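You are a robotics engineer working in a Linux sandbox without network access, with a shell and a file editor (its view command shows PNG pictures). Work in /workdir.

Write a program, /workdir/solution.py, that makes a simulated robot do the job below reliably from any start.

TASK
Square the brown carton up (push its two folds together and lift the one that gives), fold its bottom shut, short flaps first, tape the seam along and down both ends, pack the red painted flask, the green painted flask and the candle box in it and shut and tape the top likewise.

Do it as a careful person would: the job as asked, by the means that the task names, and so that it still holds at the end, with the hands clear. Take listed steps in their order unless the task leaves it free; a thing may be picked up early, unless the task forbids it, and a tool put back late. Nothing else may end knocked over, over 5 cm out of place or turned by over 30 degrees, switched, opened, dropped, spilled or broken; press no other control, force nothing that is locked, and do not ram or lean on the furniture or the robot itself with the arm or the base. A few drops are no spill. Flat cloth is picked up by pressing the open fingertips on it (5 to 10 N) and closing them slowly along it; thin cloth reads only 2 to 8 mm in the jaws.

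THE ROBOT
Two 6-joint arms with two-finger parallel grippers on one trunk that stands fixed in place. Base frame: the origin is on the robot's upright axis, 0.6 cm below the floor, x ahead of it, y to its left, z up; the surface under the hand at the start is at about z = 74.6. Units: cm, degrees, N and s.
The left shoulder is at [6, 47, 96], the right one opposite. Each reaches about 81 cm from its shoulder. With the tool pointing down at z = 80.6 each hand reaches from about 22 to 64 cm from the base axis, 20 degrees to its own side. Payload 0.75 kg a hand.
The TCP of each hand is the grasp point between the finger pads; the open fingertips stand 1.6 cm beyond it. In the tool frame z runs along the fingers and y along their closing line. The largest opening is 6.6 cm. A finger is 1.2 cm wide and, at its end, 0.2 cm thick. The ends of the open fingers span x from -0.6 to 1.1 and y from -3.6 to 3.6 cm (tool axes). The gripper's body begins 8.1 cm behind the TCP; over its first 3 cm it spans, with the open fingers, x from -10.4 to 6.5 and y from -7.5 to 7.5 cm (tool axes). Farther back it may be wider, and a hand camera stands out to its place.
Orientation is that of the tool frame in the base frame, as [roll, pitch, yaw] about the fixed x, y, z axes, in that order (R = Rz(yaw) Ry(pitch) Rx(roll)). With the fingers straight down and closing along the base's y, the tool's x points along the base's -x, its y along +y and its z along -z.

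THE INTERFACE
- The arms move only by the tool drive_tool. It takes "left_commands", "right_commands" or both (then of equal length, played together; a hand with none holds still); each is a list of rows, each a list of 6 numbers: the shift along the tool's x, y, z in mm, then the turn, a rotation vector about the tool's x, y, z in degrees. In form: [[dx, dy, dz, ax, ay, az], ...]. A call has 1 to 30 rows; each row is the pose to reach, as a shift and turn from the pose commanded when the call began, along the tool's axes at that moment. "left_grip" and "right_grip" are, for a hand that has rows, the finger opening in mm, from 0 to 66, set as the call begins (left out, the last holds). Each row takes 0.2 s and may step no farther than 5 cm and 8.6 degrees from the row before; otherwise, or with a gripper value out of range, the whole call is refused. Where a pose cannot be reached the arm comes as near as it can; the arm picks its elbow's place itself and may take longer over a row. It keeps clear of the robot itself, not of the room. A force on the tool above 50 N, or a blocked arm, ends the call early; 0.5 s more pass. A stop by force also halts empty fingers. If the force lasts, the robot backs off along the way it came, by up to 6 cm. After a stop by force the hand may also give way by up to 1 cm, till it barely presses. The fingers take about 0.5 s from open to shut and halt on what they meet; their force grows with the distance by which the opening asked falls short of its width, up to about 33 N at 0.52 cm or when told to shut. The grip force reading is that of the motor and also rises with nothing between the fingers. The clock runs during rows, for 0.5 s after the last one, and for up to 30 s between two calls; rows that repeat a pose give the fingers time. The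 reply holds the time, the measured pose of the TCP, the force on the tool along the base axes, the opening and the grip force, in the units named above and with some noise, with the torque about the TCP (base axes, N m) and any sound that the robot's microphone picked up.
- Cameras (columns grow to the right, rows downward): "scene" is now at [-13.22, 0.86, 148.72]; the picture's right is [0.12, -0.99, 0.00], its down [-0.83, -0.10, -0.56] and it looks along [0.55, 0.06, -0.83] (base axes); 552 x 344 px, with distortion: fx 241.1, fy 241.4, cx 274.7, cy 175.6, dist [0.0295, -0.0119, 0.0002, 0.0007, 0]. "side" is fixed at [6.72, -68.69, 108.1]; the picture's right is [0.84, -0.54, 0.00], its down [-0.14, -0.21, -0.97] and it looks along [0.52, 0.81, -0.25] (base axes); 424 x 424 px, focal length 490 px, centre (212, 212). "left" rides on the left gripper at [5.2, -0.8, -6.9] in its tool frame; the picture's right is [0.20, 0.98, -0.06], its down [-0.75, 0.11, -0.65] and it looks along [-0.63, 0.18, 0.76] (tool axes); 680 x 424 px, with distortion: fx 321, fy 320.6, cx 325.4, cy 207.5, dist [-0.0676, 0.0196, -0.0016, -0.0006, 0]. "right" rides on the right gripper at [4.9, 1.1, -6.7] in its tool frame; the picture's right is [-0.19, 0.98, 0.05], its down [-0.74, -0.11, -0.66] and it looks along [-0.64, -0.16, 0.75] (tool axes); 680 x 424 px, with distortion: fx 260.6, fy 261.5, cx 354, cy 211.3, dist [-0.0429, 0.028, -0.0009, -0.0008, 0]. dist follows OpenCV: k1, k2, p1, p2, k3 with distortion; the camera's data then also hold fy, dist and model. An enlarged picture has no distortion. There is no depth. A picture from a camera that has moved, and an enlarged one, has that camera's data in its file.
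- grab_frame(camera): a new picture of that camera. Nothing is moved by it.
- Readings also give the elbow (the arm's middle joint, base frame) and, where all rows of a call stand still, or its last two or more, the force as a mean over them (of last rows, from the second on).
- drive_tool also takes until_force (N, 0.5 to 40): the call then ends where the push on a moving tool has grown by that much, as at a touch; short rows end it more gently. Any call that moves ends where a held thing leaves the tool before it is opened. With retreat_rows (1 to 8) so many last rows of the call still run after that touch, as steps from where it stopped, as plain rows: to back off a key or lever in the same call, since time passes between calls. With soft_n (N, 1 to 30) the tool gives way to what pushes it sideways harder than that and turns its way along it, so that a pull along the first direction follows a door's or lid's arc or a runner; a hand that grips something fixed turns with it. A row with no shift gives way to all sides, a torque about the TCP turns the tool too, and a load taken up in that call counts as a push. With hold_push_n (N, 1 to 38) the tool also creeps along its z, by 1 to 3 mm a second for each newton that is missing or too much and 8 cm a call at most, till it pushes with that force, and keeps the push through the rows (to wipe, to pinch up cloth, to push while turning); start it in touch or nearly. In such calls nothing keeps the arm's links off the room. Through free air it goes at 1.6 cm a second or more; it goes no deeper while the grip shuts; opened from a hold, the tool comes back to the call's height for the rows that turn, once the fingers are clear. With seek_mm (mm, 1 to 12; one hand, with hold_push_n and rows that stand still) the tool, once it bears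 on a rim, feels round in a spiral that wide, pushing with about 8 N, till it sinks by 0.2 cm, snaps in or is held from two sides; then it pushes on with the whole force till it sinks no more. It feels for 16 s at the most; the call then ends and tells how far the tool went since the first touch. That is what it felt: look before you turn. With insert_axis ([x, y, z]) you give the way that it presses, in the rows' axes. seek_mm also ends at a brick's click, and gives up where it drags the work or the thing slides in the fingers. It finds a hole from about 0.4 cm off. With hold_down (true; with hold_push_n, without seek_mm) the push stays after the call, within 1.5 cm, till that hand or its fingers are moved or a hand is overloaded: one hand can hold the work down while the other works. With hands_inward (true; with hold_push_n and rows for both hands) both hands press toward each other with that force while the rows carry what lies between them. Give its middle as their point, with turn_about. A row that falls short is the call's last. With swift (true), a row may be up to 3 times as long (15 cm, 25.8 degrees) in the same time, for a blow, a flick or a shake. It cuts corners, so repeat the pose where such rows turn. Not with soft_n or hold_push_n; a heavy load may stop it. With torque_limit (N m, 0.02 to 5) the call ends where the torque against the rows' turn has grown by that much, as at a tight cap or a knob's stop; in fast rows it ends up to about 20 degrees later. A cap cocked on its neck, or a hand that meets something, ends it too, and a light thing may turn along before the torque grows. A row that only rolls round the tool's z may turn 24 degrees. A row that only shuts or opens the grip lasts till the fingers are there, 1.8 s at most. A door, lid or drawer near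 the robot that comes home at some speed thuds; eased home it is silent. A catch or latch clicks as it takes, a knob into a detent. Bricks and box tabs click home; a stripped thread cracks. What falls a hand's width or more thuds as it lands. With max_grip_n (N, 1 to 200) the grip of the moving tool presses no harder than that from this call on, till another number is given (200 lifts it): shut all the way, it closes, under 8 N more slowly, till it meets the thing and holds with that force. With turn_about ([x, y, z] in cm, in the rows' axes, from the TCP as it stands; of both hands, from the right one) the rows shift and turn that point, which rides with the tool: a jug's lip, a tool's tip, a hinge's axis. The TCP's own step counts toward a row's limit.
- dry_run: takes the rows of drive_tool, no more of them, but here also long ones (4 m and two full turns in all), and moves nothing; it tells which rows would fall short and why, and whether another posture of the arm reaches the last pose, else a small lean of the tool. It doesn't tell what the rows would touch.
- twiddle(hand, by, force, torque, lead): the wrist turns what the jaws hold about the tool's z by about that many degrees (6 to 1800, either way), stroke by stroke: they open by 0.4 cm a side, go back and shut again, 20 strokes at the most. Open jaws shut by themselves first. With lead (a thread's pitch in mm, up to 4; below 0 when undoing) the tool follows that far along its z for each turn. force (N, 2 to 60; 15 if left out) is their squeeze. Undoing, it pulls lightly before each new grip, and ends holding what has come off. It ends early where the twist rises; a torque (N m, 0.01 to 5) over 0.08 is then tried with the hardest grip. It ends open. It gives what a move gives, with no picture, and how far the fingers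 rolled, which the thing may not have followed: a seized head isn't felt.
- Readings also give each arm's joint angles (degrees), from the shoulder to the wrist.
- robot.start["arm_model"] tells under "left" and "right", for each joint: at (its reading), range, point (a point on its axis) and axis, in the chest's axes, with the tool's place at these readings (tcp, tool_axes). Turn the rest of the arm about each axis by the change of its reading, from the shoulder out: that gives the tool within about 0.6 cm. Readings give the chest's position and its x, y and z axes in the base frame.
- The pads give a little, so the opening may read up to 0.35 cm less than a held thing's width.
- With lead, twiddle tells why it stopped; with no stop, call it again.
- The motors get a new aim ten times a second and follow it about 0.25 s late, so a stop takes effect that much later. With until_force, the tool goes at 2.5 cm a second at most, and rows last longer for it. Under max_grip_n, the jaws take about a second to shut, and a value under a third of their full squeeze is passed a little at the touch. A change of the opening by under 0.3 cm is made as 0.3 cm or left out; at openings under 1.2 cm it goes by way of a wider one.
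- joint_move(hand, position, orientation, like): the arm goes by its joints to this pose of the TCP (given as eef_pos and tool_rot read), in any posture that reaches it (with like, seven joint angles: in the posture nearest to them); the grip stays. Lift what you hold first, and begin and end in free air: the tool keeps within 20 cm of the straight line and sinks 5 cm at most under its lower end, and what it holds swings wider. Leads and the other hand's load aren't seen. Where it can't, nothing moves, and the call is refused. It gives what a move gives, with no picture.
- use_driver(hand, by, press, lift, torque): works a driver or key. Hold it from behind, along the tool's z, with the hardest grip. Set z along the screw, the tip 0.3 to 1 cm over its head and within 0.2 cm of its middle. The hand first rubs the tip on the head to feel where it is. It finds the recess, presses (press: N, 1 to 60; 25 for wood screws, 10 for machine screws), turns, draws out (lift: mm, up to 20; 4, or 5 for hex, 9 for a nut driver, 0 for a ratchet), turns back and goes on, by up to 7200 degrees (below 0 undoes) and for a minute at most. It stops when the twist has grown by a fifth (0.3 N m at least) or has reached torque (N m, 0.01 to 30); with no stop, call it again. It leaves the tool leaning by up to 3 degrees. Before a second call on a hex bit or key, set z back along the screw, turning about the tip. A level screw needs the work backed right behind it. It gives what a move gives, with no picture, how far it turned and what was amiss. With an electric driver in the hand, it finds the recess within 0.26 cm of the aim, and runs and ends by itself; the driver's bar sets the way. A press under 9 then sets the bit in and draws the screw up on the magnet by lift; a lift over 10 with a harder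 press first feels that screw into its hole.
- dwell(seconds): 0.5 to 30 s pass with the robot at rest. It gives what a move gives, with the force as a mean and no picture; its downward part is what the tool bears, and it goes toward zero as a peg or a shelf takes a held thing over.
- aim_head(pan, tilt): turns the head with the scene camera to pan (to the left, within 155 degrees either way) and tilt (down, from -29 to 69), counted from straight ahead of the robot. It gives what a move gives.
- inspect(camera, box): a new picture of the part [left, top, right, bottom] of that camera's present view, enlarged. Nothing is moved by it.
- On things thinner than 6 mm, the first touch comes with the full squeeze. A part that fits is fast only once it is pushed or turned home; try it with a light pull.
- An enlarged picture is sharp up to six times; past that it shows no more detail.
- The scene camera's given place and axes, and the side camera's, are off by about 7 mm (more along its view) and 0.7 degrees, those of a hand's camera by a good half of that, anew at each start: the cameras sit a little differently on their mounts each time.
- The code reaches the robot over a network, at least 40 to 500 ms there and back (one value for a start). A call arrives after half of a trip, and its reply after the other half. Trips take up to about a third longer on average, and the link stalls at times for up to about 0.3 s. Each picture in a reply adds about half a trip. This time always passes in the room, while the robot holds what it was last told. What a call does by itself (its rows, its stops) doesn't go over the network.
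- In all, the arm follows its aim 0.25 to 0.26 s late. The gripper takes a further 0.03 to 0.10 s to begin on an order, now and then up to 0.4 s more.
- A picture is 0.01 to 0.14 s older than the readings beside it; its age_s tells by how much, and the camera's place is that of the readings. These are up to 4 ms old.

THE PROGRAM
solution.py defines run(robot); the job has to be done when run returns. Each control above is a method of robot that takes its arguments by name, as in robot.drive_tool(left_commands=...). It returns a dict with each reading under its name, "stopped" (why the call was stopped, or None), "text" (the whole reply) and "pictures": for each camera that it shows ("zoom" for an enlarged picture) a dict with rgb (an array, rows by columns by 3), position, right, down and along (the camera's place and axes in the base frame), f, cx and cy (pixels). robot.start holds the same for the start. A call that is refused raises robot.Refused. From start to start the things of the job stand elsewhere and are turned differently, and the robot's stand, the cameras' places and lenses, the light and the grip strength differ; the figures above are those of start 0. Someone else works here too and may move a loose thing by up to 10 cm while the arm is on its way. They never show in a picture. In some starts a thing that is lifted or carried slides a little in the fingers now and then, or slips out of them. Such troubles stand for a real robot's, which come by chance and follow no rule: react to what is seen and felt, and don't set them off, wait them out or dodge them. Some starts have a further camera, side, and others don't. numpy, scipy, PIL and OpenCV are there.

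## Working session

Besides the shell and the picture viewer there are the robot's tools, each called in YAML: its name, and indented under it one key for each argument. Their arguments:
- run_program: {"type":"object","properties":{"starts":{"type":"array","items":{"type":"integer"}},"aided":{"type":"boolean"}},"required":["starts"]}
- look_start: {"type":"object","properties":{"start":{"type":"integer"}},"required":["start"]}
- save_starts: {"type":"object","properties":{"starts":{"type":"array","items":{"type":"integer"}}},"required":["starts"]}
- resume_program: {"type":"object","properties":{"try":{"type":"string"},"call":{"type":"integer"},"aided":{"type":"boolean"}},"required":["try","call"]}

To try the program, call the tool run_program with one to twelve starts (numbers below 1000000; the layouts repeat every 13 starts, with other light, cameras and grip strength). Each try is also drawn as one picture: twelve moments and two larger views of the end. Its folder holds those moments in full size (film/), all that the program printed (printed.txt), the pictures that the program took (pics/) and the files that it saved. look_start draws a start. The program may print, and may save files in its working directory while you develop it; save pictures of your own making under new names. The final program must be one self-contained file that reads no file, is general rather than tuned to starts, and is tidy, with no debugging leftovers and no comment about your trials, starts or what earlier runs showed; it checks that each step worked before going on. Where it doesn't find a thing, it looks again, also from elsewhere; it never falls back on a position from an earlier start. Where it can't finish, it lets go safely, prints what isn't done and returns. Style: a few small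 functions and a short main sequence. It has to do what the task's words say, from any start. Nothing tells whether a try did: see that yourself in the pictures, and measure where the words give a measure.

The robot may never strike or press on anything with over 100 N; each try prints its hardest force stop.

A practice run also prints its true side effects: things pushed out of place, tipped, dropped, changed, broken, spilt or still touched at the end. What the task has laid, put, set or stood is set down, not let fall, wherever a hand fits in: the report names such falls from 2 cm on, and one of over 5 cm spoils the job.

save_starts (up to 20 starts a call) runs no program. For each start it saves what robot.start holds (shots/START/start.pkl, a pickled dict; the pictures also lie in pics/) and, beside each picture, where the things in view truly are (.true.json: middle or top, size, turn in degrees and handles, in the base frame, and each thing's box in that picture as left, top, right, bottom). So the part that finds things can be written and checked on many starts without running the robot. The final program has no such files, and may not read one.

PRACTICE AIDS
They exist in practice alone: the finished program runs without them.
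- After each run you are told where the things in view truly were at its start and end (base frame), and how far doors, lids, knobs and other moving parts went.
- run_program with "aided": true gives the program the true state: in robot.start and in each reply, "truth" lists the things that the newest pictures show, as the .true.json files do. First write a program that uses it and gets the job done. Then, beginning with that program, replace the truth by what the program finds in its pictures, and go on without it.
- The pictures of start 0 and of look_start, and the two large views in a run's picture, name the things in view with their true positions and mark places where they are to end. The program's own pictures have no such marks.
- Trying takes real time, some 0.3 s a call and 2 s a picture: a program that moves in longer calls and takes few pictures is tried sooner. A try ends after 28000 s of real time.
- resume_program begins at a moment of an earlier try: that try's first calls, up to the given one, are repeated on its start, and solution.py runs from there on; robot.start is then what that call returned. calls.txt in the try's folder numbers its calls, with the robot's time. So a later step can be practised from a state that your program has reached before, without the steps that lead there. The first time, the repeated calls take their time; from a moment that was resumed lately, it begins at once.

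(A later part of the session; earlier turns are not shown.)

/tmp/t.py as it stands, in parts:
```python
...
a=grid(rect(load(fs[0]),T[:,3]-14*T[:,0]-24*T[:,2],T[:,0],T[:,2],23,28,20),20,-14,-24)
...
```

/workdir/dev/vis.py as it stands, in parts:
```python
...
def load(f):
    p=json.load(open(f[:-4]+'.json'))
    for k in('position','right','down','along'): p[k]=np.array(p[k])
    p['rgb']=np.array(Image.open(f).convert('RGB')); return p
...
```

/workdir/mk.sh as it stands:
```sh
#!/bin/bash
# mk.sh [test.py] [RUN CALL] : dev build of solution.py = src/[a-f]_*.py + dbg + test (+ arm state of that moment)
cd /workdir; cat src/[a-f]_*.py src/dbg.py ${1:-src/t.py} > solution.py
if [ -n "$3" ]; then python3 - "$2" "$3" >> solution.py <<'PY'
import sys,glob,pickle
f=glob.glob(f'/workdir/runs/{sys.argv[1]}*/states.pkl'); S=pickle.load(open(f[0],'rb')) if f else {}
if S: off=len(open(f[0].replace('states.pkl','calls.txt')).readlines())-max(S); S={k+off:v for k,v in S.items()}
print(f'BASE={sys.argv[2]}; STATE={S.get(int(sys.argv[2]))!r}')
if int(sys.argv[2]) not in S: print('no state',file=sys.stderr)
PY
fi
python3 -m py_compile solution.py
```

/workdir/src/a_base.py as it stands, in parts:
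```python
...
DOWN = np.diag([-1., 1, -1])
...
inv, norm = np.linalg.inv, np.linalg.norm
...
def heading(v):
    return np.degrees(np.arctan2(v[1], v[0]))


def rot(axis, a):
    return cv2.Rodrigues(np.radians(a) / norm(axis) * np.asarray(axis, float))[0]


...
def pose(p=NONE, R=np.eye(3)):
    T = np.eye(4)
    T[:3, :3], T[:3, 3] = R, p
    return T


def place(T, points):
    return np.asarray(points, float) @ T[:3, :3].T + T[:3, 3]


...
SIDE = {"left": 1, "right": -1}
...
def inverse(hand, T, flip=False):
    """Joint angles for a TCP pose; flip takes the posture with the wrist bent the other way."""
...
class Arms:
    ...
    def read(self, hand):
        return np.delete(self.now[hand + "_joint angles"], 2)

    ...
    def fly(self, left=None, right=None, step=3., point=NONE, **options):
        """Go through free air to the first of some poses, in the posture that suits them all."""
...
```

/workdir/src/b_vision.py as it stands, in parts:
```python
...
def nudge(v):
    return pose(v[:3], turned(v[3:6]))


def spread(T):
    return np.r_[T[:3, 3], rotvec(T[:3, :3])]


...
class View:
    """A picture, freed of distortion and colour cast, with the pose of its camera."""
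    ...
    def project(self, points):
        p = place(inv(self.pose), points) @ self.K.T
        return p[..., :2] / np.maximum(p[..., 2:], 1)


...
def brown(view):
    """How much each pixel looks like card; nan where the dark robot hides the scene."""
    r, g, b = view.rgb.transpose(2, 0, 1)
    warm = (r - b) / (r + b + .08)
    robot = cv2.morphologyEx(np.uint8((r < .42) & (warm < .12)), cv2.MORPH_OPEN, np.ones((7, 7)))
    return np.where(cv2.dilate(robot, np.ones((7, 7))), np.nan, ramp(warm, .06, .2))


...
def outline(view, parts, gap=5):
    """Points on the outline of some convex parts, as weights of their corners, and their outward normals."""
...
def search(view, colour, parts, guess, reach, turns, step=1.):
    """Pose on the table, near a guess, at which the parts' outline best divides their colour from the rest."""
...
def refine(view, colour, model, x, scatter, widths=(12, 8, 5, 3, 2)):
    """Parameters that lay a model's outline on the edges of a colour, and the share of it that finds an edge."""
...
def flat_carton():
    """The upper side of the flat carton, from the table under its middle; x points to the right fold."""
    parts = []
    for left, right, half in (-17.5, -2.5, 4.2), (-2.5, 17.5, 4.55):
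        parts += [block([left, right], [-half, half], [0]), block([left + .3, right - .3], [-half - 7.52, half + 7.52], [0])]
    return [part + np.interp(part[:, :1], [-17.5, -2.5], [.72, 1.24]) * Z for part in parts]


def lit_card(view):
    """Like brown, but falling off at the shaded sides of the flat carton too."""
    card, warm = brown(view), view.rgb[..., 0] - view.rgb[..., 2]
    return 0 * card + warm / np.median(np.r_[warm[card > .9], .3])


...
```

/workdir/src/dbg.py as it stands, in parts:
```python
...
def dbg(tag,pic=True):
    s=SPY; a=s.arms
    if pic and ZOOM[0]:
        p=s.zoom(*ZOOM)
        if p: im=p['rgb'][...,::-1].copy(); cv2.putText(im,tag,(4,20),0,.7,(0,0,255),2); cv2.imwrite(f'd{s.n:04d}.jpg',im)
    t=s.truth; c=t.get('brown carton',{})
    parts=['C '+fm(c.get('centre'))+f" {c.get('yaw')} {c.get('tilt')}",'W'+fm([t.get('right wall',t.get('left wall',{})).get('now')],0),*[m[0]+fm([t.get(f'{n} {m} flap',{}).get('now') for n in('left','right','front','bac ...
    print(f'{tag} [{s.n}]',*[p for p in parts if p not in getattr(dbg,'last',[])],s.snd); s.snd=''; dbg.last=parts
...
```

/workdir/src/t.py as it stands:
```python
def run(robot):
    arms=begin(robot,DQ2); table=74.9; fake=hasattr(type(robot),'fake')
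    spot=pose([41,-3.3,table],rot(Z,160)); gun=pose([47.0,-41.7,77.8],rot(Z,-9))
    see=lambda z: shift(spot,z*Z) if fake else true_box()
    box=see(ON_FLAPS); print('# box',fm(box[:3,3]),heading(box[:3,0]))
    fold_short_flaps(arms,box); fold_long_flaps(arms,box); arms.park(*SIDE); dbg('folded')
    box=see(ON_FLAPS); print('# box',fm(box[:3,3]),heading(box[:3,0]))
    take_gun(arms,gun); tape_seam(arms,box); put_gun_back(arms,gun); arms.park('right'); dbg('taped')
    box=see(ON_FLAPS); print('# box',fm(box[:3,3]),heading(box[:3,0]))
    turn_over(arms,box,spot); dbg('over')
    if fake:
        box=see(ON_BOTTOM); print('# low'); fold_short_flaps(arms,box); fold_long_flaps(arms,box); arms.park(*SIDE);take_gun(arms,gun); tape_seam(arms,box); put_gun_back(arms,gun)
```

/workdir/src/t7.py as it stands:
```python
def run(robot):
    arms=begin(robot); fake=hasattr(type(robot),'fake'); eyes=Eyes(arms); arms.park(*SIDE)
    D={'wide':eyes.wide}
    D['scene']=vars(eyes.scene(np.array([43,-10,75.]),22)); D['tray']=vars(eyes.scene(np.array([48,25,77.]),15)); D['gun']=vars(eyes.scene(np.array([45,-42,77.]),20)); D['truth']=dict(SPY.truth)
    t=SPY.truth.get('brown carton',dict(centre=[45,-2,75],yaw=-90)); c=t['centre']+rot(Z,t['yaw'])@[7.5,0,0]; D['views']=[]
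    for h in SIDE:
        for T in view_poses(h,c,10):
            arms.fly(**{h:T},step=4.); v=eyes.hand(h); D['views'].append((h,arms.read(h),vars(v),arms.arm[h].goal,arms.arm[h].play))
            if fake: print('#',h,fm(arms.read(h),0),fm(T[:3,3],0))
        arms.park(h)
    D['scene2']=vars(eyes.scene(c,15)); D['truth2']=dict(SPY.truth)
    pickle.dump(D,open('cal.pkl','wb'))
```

View /tmp/a.png

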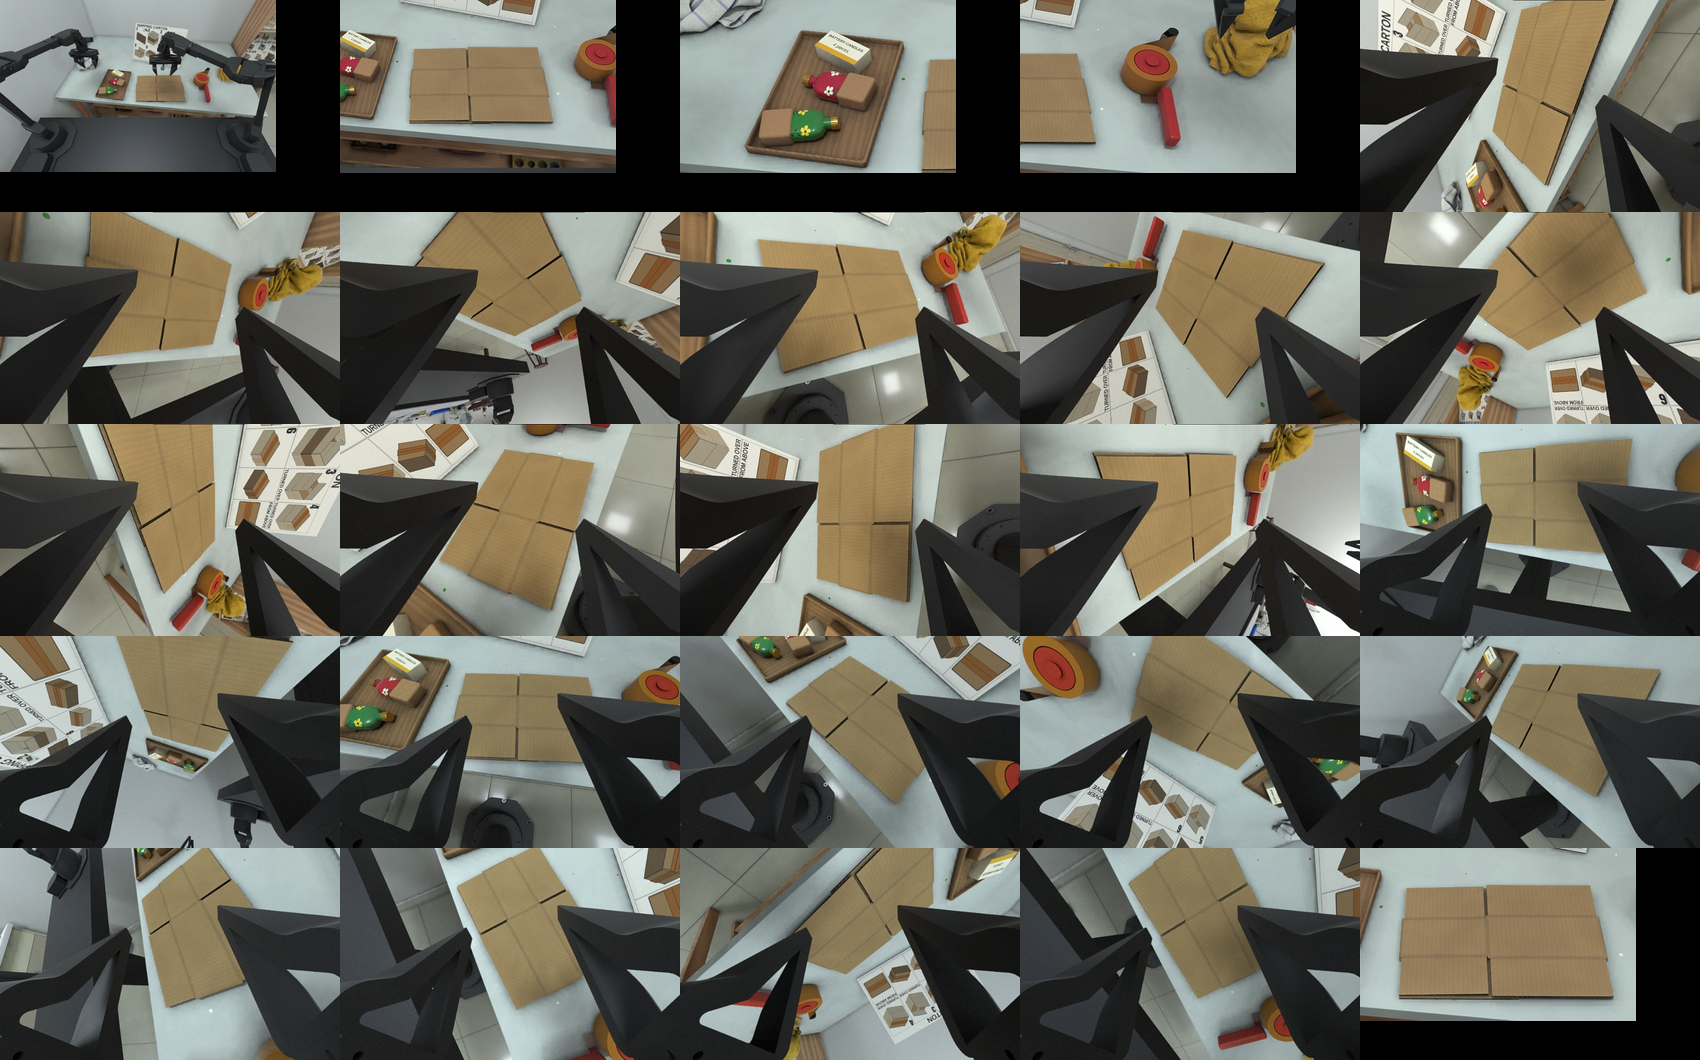

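```bash
cd /workdir && cat >> src/dbg.py <<'E'
def quiet():
    SPY.aim_head(pan=150,tilt=-20); a=SPY.arms
    a.fly(**{h:pose([25,55*SIDE[h],125],rot(Z,70*SIDE[h])@rot(Y,-110)@DOWN) for h in SIDE})
E
sed -i "s/    pickle.dump(D,open('cal.pkl','wb'))/    pickle.dump(D,open('cal.pkl','wb')); quiet()/" src/t7.py && ./mk.sh src/t7.py && python3 fake.py | grep -v "^# left\|^# right"
```

```text
(no output)
```

run_program:
  starts: [1,3,6,8,11]
  aided: true

```text
start 1: the program ran to its end; ended at 140 s after 59 calls; force stops 0; side effects: none; picture: runs/069_start1/film.png
truly, at the start (base frame, cm): brown carton middle [40.1, -3.1, 74.6], turned -102.0 degrees; red painted flask middle [46.1, 19.7, 76.5], turned -88.0 degrees; brown carton inside top [36.3, -2.3, 82.2], turned -102.0 degrees; green painted flask middle [38.2, 21.5, 76.5], turned -91.0 degrees; candle box middle [54.5, 23.8, 76.3], turned 78.0 degrees; brown carton left bottom flap middle [32.9, 1.1, 75.2], turned to 0.0 degrees (shut 90.0, open 0.0); brown carton front bottom flap middle [32.0, -1.3, 74.6], turned to 0.0 degrees (shut 90.0, open 0.0); brown carton back bottom flap middle [28.8, -16.0, 75.5], turned to 0.0 degrees (shut 90.0, open 0.0); brown carton left wall middle [40.7, -0.7, 75.2], turned to 2.0 degrees (shut 90.0, open 0.0); brown carton back wall middle [36.9, -17.8, 75.5], turned to 178.0 degrees (shut 90.0, open 0.0); order tray middle [46.8, 20.5, 75.2], turned -86.0 degrees; brown carton left top flap middle [48.5, -2.4, 75.2], turned to 0.0 degrees (shut 90.0, open 0.0); brown carton front top flap middle [48.3, -4.9, 74.6], turned to 0.0 degrees (shut 90.0, open 0.0); brown carton back top flap middle [45.1, -19.5, 75.5], turned to 0.0 degrees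 (shut 90.0, open 0.0)
truly, at the end (base frame, cm): brown carton middle [40.1, -3.1, 74.6], turned -102.0 degrees; red painted flask middle [46.1, 19.7, 76.5], turned -88.0 degrees; brown carton inside top [36.3, -2.3, 82.2], turned -102.0 degrees; green painted flask middle [38.2, 21.5, 76.5], turned -91.0 degrees; candle box middle [54.5, 23.8, 76.3], turned 78.0 degrees
truly, parts that move: brown carton left bottom flap turns from 90 (shut) to 0 (open) degrees: 0 at the start, 0 to 0 on the way, 0 at the end; brown carton front bottom flap turns from 90 (shut) to 0 (open) degrees: 0 at the start, 0 to 0 on the way, 0 at the end; brown carton back bottom flap turns from 90 (shut) to 0 (open) degrees: 0 at the start, 0 to 0 on the way, 0 at the end; brown carton left wall turns from 90 (shut) to 0 (open) degrees: 2 at the start, 2 to 2 on the way, 2 at the end; brown carton back wall turns from 90 (shut) to 0 (open) degrees: 178 at the start, 178 to 178 on the way, 178 at the end; brown carton left top flap turns from 90 (shut) to 0 (open) degrees: 0 at the start, 0 to 0 on the way, 0 at the end; brown carton front top flap turns from 90 (shut) to 0 (open) degrees: 0 at the start, 0 to 0 on the way, 0 at the end; brown carton back top flap turns from 90 (shut) to 0 (open) degrees: 0 at the start, 0 to 0 on the way, 0 at the end
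  jm left
  jm right
  TXT the left upper arm leant on something, up to 24 N

start 3: the program crashed; ended at 157 s after 61 calls; force stops 0; side effects: none; picture: runs/069_start3/film.png
truly, at the start (base frame, cm): brown carton middle [36.8, -0.4, 73.7], turned -70.0 degrees; red painted flask middle [43.4, 27.8, 75.6], turned 83.0 degrees; brown carton inside top [33.1, -1.8, 81.4], turned -70.0 degrees; green painted flask middle [35.7, 29.8, 75.6], turned 89.0 degrees; candle box middle [51.8, 26.7, 75.6], turned 76.0 degrees; brown carton left wall middle [35.9, 2.0, 74.4], turned to 2.0 degrees (shut 90.0, open 0.0); order tray middle [42.5, 28.7, 74.4], turned -101.0 degrees; brown carton left bottom flap middle [28.4, -0.8, 74.4], turned to 0.0 degrees (shut 90.0, open 0.0); brown carton front bottom flap middle [28.9, -3.3, 73.7], turned to 0.0 degrees (shut 90.0, open 0.0); brown carton left top flap middle [43.4, 4.7, 74.4], turned to 0.0 degrees (shut 90.0, open 0.0); brown carton back wall middle [41.9, -14.5, 74.6], turned to 178.0 degrees (shut 90.0, open 0.0); brown carton front top flap middle [44.6, 2.5, 73.7], turned to 0.0 degrees (shut 90.0, open 0.0); brown carton back bottom flap middle [34.1, -17.4, 74.6], turned to 0.0 degrees (shut 90.0, open 0.0); brown carton right wall middle [42.8, -16.9, 74.0], turned to 2.0 degrees (shut 90.0, open 0.0); brown carton right bottom flap middle [35.3, -19.6, 74.0], turned to -0.0 degrees (shut 90.0, open 0.0); brown carton back top flap middle [49.8, -11.6, 74.6], turned to 0.0 degrees (shut 90.0, open 0.0)
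truly, at the end (base frame, cm): brown carton middle [36.8, -0.4, 73.7], turned -70.0 degrees; red painted flask middle [43.4, 27.8, 75.6], turned 83.0 degrees; brown carton inside top [33.1, -1.8, 81.4], turned -70.0 degrees; green painted flask middle [35.7, 29.8, 75.6], turned 89.0 degrees; candle box middle [51.8, 26.7, 75.6], turned 76.0 degrees
truly, parts that move: brown carton left wall turns from 90 (shut) to 0 (open) degrees: 2 at the start, 2 to 2 on the way, 2 at the end; brown carton left bottom flap turns from 90 (shut) to 0 (open) degrees: 0 at the start, 0 to 0 on the way, 0 at the end; brown carton front bottom flap turns from 90 (shut) to 0 (open) degrees: 0 at the start, 0 to 0 on the way, 0 at the end; brown carton left top flap turns from 90 (shut) to 0 (open) degrees: 0 at the start, 0 to 0 on the way, 0 at the end; brown carton back wall turns from 90 (shut) to 0 (open) degrees: 178 at the start, 178 to 178 on the way, 178 at the end; brown carton front top flap turns from 90 (shut) to 0 (open) degrees: 0 at the start, 0 to 0 on the way, 0 at the end; brown carton back bottom flap turns from 90 (shut) to 0 (open) degrees: 0 at the start, 0 to 0 on the way, 0 at the end; brown carton right wall turns from 90 (shut) to 0 (open) degrees: 2 at the start, 2 to 2 on the way, 2 at the end
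  jm left
  jm right
  STOPPED stopped in row 22 (left hand): the arm was blocked (upper arm on something outside); the commanded pose is now the measured one
  TXT the left upper arm leant on something, up to 54 N
  TXT hardest press of base, trunk or arm so far: 54 N
  TXT stops so far: 1
  TXT stopped in row 22 (left hand): the arm was blocked (upper arm on something outside); the commanded pose is now the measured one
Traceback (most recent call last):
  File "solution.py", line 883, in run
    pickle.dump(D,open('cal.pkl','wb')); quiet()
                                         ~~~~~^^
  File "solution.py", line 871, in quiet
    a.fly(**{h:pose([25,55*SIDE[h],125],rot(Z,70*SIDE[h])@rot(Y,-110)@DOWN) for h in SIDE})
    ~~~~~^^^^^^^^^^^^^^^^^^^^^^^^^^^^^^^^^^^^^^^^^^^^^^^^^^^^^^^^^^^^^^^^^^^^^^^^^^^^^^^^^^
  File "solution.py", line 269, in fly
    self.drive(rows, **options)
    ~~~~~~~~~~^^^^^^^^^^^^^^^^^
  File "solution.py", line 815, in drive
    return _drive(self,rows,**k)
  File "solution.py", line 218, in drive
    raise Failed(f"the arm was stopped: {self.now['stopped']}")
<run_path>.Failed: the arm was stopped: stopped in row 22 (left hand): the arm was blocked (upper arm on something outside); the commanded pose is now the measured one

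start 6: the program ran to its end; ended at 120 s after 58 calls; force stops 0; side effects: none; picture: runs/069_start6/film.png
truly, at the start (base frame, cm): brown carton middle [41.9, -7.6, 74.7], turned -68.0 degrees; red painted flask middle [51.0, 27.0, 76.7], turned 68.0 degrees; brown carton inside top [38.2, -9.1, 82.4], turned -68.0 degrees; green painted flask middle [42.5, 28.6, 76.7], turned -96.0 degrees; candle box middle [57.7, 25.7, 76.6], turned 85.0 degrees; brown carton left bottom flap middle [33.5, -8.3, 75.4], turned to 0.0 degrees (shut 90.0, open 0.0); brown carton front bottom flap middle [34.1, -10.8, 74.7], turned to 0.0 degrees (shut 90.0, open 0.0); order tray middle [50.0, 25.6, 75.4], turned -101.0 degrees; brown carton left wall middle [40.9, -5.3, 75.4], turned to 2.0 degrees (shut 90.0, open 0.0); brown carton left top flap middle [48.3, -2.3, 75.4], turned to 0.0 degrees (shut 90.0, open 0.0); brown carton back bottom flap middle [39.6, -24.7, 75.6], turned to 0.0 degrees (shut 90.0, open 0.0); brown carton front top flap middle [49.6, -4.5, 74.7], turned to 0.0 degrees (shut 90.0, open 0.0); brown carton back wall middle [47.4, -21.6, 75.6], turned to 178.0 degrees (shut 90.0, open 0.0); brown carton right bottom flap middle [40.9, -26.9, 75.0], turned to -0.0 degrees (shut 90.0, open 0.0); brown carton right wall middle [48.4, -23.9, 75.0], turned to 2.0 degrees (shut 90.0, open 0.0); brown carton back top flap middle [55.2, -18.4, 75.6], turned to 0.0 degrees (shut 90.0, open 0.0)
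truly, at the end (base frame, cm): brown carton middle [41.9, -7.6, 74.7], turned -68.0 degrees; red painted flask middle [51.0, 27.0, 76.7], turned 68.0 degrees; brown carton inside top [38.2, -9.1, 82.4], turned -68.0 degrees; green painted flask middle [42.5, 28.6, 76.7], turned -96.0 degrees; candle box middle [57.7, 25.7, 76.6], turned 85.0 degrees
truly, parts that move: brown carton left bottom flap turns from 90 (shut) to 0 (open) degrees: 0 at the start, 0 to 0 on the way, 0 at the end; brown carton front bottom flap turns from 90 (shut) to 0 (open) degrees: 0 at the start, 0 to 0 on the way, 0 at the end; brown carton left wall turns from 90 (shut) to 0 (open) degrees: 2 at the start, 2 to 2 on the way, 2 at the end; brown carton left top flap turns from 90 (shut) to 0 (open) degrees: 0 at the start, 0 to 0 on the way, 0 at the end; brown carton back bottom flap turns from 90 (shut) to 0 (open) degrees: 0 at the start, 0 to 0 on the way, 0 at the end; brown carton front top flap turns from 90 (shut) to 0 (open) degrees: 0 at the start, 0 to 0 on the way, 0 at the end; brown carton back wall turns from 90 (shut) to 0 (open) degrees: 178 at the start, 178 to 178 on the way, 178 at the end; brown carton right bottom flap turns from 90 (shut) to 0 (open) degrees: -0 at the start, -0 to -0 on the way, -0 at the end
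  jm left
  jm right
  TXT the left upper arm leant on something, up to 8 N

start 8: the program crashed; ended at 144 s after 57 calls; force stops 0; side effects: none; picture: runs/069_start8/film.png
truly, at the start (base frame, cm): brown carton middle [47.0, -7.4, 74.0], turned -95.0 degrees; red painted flask middle [42.3, 24.7, 76.0], turned 86.0 degrees; brown carton inside top [43.0, -7.0, 81.7], turned -95.0 degrees; green painted flask middle [50.5, 26.2, 76.0], turned -99.0 degrees; candle box middle [59.6, 25.7, 75.9], turned 111.0 degrees; brown carton left bottom flap middle [39.2, -4.2, 74.7], turned to 0.0 degrees (shut 90.0, open 0.0); brown carton front bottom flap middle [38.6, -6.7, 74.0], turned to 0.0 degrees (shut 90.0, open 0.0); brown carton back bottom flap middle [37.4, -21.6, 74.9], turned to 0.0 degrees (shut 90.0, open 0.0); brown carton left wall middle [47.2, -4.9, 74.7], turned to 2.0 degrees (shut 90.0, open 0.0); order tray middle [51.3, 25.8, 74.7], turned -90.0 degrees; brown carton back wall middle [45.7, -22.3, 74.9], turned to 178.0 degrees (shut 90.0, open 0.0); brown carton left top flap middle [55.2, -5.6, 74.7], turned to 0.0 degrees (shut 90.0, open 0.0); brown carton front top flap middle [55.3, -8.1, 74.0], turned to 0.0 degrees (shut 90.0, open 0.0); brown carton back top flap middle [54.1, -23.0, 74.9], turned to 0.0 degrees (shut 90.0, open 0.0); red tape gun middle [49.1, -42.2, 76.8], turned 50.0 degrees
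truly, at the end (base frame, cm): brown carton middle [47.0, -7.4, 74.0], turned -95.0 degrees; brown carton inside top [43.0, -7.0, 81.7], turned -95.0 degrees; green painted flask middle [50.5, 26.2, 76.0], turned -99.0 degrees; candle box middle [59.6, 25.7, 75.9], turned 111.0 degrees
truly, parts that move: brown carton left bottom flap turns from 90 (shut) to 0 (open) degrees: 0 at the start, 0 to 0 on the way, 0 at the end; brown carton front bottom flap turns from 90 (shut) to 0 (open) degrees: 0 at the start, 0 to 0 on the way, 0 at the end; brown carton back bottom flap turns from 90 (shut) to 0 (open) degrees: 0 at the start, 0 to 0 on the way, 0 at the end; brown carton left wall turns from 90 (shut) to 0 (open) degrees: 2 at the start, 2 to 2 on the way, 2 at the end; brown carton back wall turns from 90 (shut) to 0 (open) degrees: 178 at the start, 178 to 178 on the way, 178 at the end; brown carton left top flap turns from 90 (shut) to 0 (open) degrees: 0 at the start, 0 to 0 on the way, 0 at the end; brown carton front top flap turns from 90 (shut) to 0 (open) degrees: 0 at the start, 0 to 0 on the way, 0 at the end; brown carton back top flap turns from 90 (shut) to 0 (open) degrees: 0 at the start, 0 to 0 on the way, 0 at the end
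  jm left
  jm right
  STOPPED stopped in row 22 (left hand): the arm was blocked (upper arm on something outside); the commanded pose is now the measured one
  TXT the left upper arm leant on something, up to 54 N
  TXT hardest press of base, trunk or arm so far: 54 N
  TXT stops so far: 1
  TXT stopped in row 22 (left hand): the arm was blocked (upper arm on something outside); the commanded pose is now the measured one
Traceback (most recent call last):
  File "solution.py", line 883, in run
    pickle.dump(D,open('cal.pkl','wb')); quiet()
                                         ~~~~~^^
  File "solution.py", line 871, in quiet
    a.fly(**{h:pose([25,55*SIDE[h],125],rot(Z,70*SIDE[h])@rot(Y,-110)@DOWN) for h in SIDE})
    ~~~~~^^^^^^^^^^^^^^^^^^^^^^^^^^^^^^^^^^^^^^^^^^^^^^^^^^^^^^^^^^^^^^^^^^^^^^^^^^^^^^^^^^
  File "solution.py", line 269, in fly
    self.drive(rows, **options)
    ~~~~~~~~~~^^^^^^^^^^^^^^^^^
  File "solution.py", line 815, in drive
    return _drive(self,rows,**k)
  File "solution.py", line 218, in drive
    raise Failed(f"the arm was stopped: {self.now['stopped']}")
<run_path>.Failed: the arm was stopped: stopped in row 22 (left hand): the arm was blocked (upper arm on something outside); the commanded pose is now the measured one

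start 11: the program ran to its end; ended at 176 s after 61 calls; force stops 0; side effects: none; picture: runs/069_start11/film.png
truly, at the start (base frame, cm): brown carton middle [39.8, -2.1, 74.1], turned -57.0 degrees; red painted flask middle [42.8, 31.7, 76.0], turned 88.0 degrees; brown carton inside top [36.4, -4.2, 81.7], turned -57.0 degrees; green painted flask middle [34.8, 27.8, 76.0], turned 94.0 degrees; candle box middle [49.9, 33.0, 76.0], turned 89.0 degrees; brown carton left bottom flap middle [31.7, -4.3, 74.7], turned to 0.0 degrees (shut 90.0, open 0.0); brown carton left wall middle [38.4, 0.0, 74.7], turned to 2.0 degrees (shut 90.0, open 0.0); brown carton front bottom flap middle [32.7, -6.6, 74.1], turned to 0.0 degrees (shut 90.0, open 0.0); order tray middle [42.7, 29.9, 74.7], turned -87.0 degrees; brown carton left top flap middle [45.1, 4.3, 74.7], turned to 0.0 degrees (shut 90.0, open 0.0); brown carton front top flap middle [46.8, 2.4, 74.1], turned to 0.0 degrees (shut 90.0, open 0.0); brown carton back bottom flap middle [40.7, -19.3, 75.0], turned to 0.0 degrees (shut 90.0, open 0.0); brown carton back wall middle [47.8, -14.8, 75.0], turned to 178.0 degrees (shut 90.0, open 0.0); brown carton right bottom flap middle [42.4, -21.2, 74.3], turned to -0.0 degrees (shut 90.0, open 0.0); brown carton back top flap middle [54.9, -10.2, 75.0], turned to 0.0 degrees (shut 90.0, open 0.0); checked cloth middle [56.2, 57.1, 75.9], its own corners [[63.0, 57.8, 77.0], [62.9, 50.2, 74.0], [63.2, 52.2, 76.8], [50.5, 67.2, 74.0]], 22% lying open
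truly, at the end (base frame, cm): brown carton middle [39.8, -2.1, 74.1], turned -57.0 degrees; red painted flask middle [42.8, 31.7, 76.0], turned 88.0 degrees; brown carton inside top [36.4, -4.2, 81.7], turned -57.0 degrees; green painted flask middle [34.8, 27.8, 76.0], turned 94.0 degrees; candle box middle [49.9, 33.0, 76.0], turned 89.0 degrees
truly, parts that move: brown carton left bottom flap turns from 90 (shut) to 0 (open) degrees: 0 at the start, 0 to 0 on the way, 0 at the end; brown carton left wall turns from 90 (shut) to 0 (open) degrees: 2 at the start, 2 to 2 on the way, 2 at the end; brown carton front bottom flap turns from 90 (shut) to 0 (open) degrees: 0 at the start, 0 to 0 on the way, 0 at the end; brown carton left top flap turns from 90 (shut) to 0 (open) degrees: 0 at the start, 0 to 0 on the way, 0 at the end; brown carton front top flap turns from 90 (shut) to 0 (open) degrees: 0 at the start, 0 to 0 on the way, 0 at the end; brown carton back bottom flap turns from 90 (shut) to 0 (open) degrees: 0 at the start, 0 to 0 on the way, 0 at the end; brown carton back wall turns from 90 (shut) to 0 (open) degrees: 178 at the start, 178 to 178 on the way, 178 at the end; brown carton right bottom flap turns from 90 (shut) to 0 (open) degrees: -0 at the start, -0 to -0 on the way, -0 at the end
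  jm left
  jm right
  TXT the left upper arm leant on something, up to 36 N
  TXT hardest press of base, trunk or arm so far: 35 N
```

```bash
cd /workdir && python3 - <<'E'
s=open('src/dbg.py').read()
i=s.index("; a=SPY.arms\n    a.fly(**{h:pose([25,55")
open('src/dbg.py','w').write(s[:i]+"\n")
E
tail -4 runs/069_start1/calls.txt | cut -c1-200; grep -l leant runs/069_start1/* 2>/dev/null
cat > v.py <<'E'
import sys,glob,pickle,time,json
exec(''.join(open(f).read() for f in sorted(glob.glob('/workdir/src/[a-f]_*.py'))))
np.set_printoptions(precision=2,suppress=True,linewidth=200)
def fm(v,n=1): return ','.join(f'{x:.{n}f}' for x in v)
def mk(d):
    v=View.__new__(View); vars(v).update(d); return v
def draw(view,parts=None,col=(0,255,0),im=None,k=1):
    if im is None: im=cv2.resize(np.uint8(np.clip(view.rgb[...,::-1]*190,0,255)),None,fx=k,fy=k)
    if parts is not None:
        w,n=outline(view,parts,4)
        for p in view.project(w@np.vstack(parts)): cv2.circle(im,tuple(np.int32(16*((p.clip(-999,9999)+.5)*k-.5))),12,col,-1,cv2.LINE_AA,4)
    return im
def grey(a): return cv2.cvtColor(np.uint8(np.clip(np.nan_to_num(a,nan=.3)*200,0,255)),cv2.COLOR_GRAY2BGR)
def sheet(ims,cols,k=1.,f='/tmp/a.png'):
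    H=max(i.shape[0] for i in ims);W=max(i.shape[1] for i in ims); S=np.zeros((H*-(-len(ims)//cols),W*cols,3),np.uint8)
    for n,i in enumerate(ims): S[n//cols*H:n//cols*H+i.shape[0],n%cols*W:n%cols*W+i.shape[1]]=i
    cv2.imwrite(f,cv2.resize(S,None,fx=k,fy=k,interpolation=cv2.INTER_AREA))
CAL=sorted(glob.glob('/workdir/runs/06[89]*/cal.pkl'))
def true_flat(t):
    n=[k for k in('brown carton','left wall','back wall') if k in t][0]
    a=[v for k,v in t.items() if k in('brown carton','inside top')][0]['yaw']
    f=[np.array(t[k]['centre']) for k in('left bottom flap','back bottom flap','left top flap','back top flap')]; a=heading(f[1]+f[3]-f[0]-f[2])
    return pose(t['brown carton']['centre']+rot(Z,a)@[7.5,0,-.18],rot(Z,a))
E
cat > /tmp/e1.py <<'E'
exec(open('/workdir/v.py').read())
print(fm(inverse('left',pose([25,55,125],rot(Z,70)@rot(Y,-110)@DOWN)),0))
D=pickle.load(open(CAL[0],'rb')); F=true_flat(D['truth']); print(spread(F)); P=flat_carton(); ims=[]
for h,q,v,g,play in D['views']:
    v=mk(v); t=time.time(); T=search(v,brown(v),P,F,5,range(-12,13,3)); t1=time.time()
    x,share=refine(v,lit_card(v),lambda x:[place(T@nudge(x),p) for p in P],np.zeros(6),np.array([2,2,2,4,4,4.]))
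    print(h[0],fm(spread(inv(F)@T@nudge(x)),2),'%.2f %.1f %.1f'%(share,t1-t,time.time()-t1))
    ims.append(draw(v,[place(T@nudge(x),p) for p in P]))
sheet(ims[:3]+ims[10:13],3,.9)
E
python3 /tmp/e1.py
```

```text
56 130.5 s drive_tool
57 130.6 s inspect
58 133.5 s aim_head
59 139.7 s drive_tool
runs/069_start1/printed.txt
38,-38,138,-108,110,94
[ 45.16  -9.6   74.92  -0.    -0.   -90.33]
l 0.42,-0.33,0.11,0.10,-2.74,2.13 0.95 0.0 0.1
l -0.01,0.12,0.34,-2.42,0.09,2.66 0.98 0.0 0.0
l -0.89,1.05,-0.29,-2.57,2.23,3.07 0.93 0.0 0.0
l 0.82,0.15,1.21,-0.35,-1.54,2.76 0.88 0.0 0.0
l -1.35,-1.87,-1.03,-3.94,3.04,1.17 0.99 0.0 0.0
l -2.19,0.49,-0.06,1.21,2.33,4.95 0.87 0.0 0.1
l 3.49,6.36,-0.45,1.38,-3.32,1.69 0.46 0.0 0.0
l 0.70,-1.98,0.35,-3.19,-0.42,1.05 1.06 0.0 0.0
l -0.42,-1.02,-0.50,-1.55,-0.10,2.89 0.79 0.0 0.0
l 0.02,-0.30,0.61,-4.70,0.78,0.88 0.95 0.0 0.0
r 0.46,0.01,-0.05,-1.79,-0.12,1.23 0.99 0.0 0.0
r -0.09,-0.41,0.05,0.65,0.10,1.10 0.99 0.0 0.0
r 1.35,-0.57,-0.33,-0.67,-0.19,1.98 0.93 0.0 0.0
r 0.93,0.17,-0.40,0.54,-2.05,-0.07 0.94 0.0 0.0
r -1.13,-0.75,-0.19,1.47,2.70,2.37 0.91 0.0 0.0
r 1.16,0.56,-0.59,0.90,-1.86,-0.52 1.01 0.0 0.0
r 0.25,1.29,-0.17,2.08,-0.23,-0.78 0.98 0.0 0.0
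r 0.37,1.04,0.16,2.17,-0.47,-0.14 1.01 0.0 0.0
r -0.80,0.14,0.07,0.83,0.27,1.06 0.94 0.0 0.0
r 0.16,0.65,0.09,2.34,1.20,0.84 1.00 0.0 0.0
```

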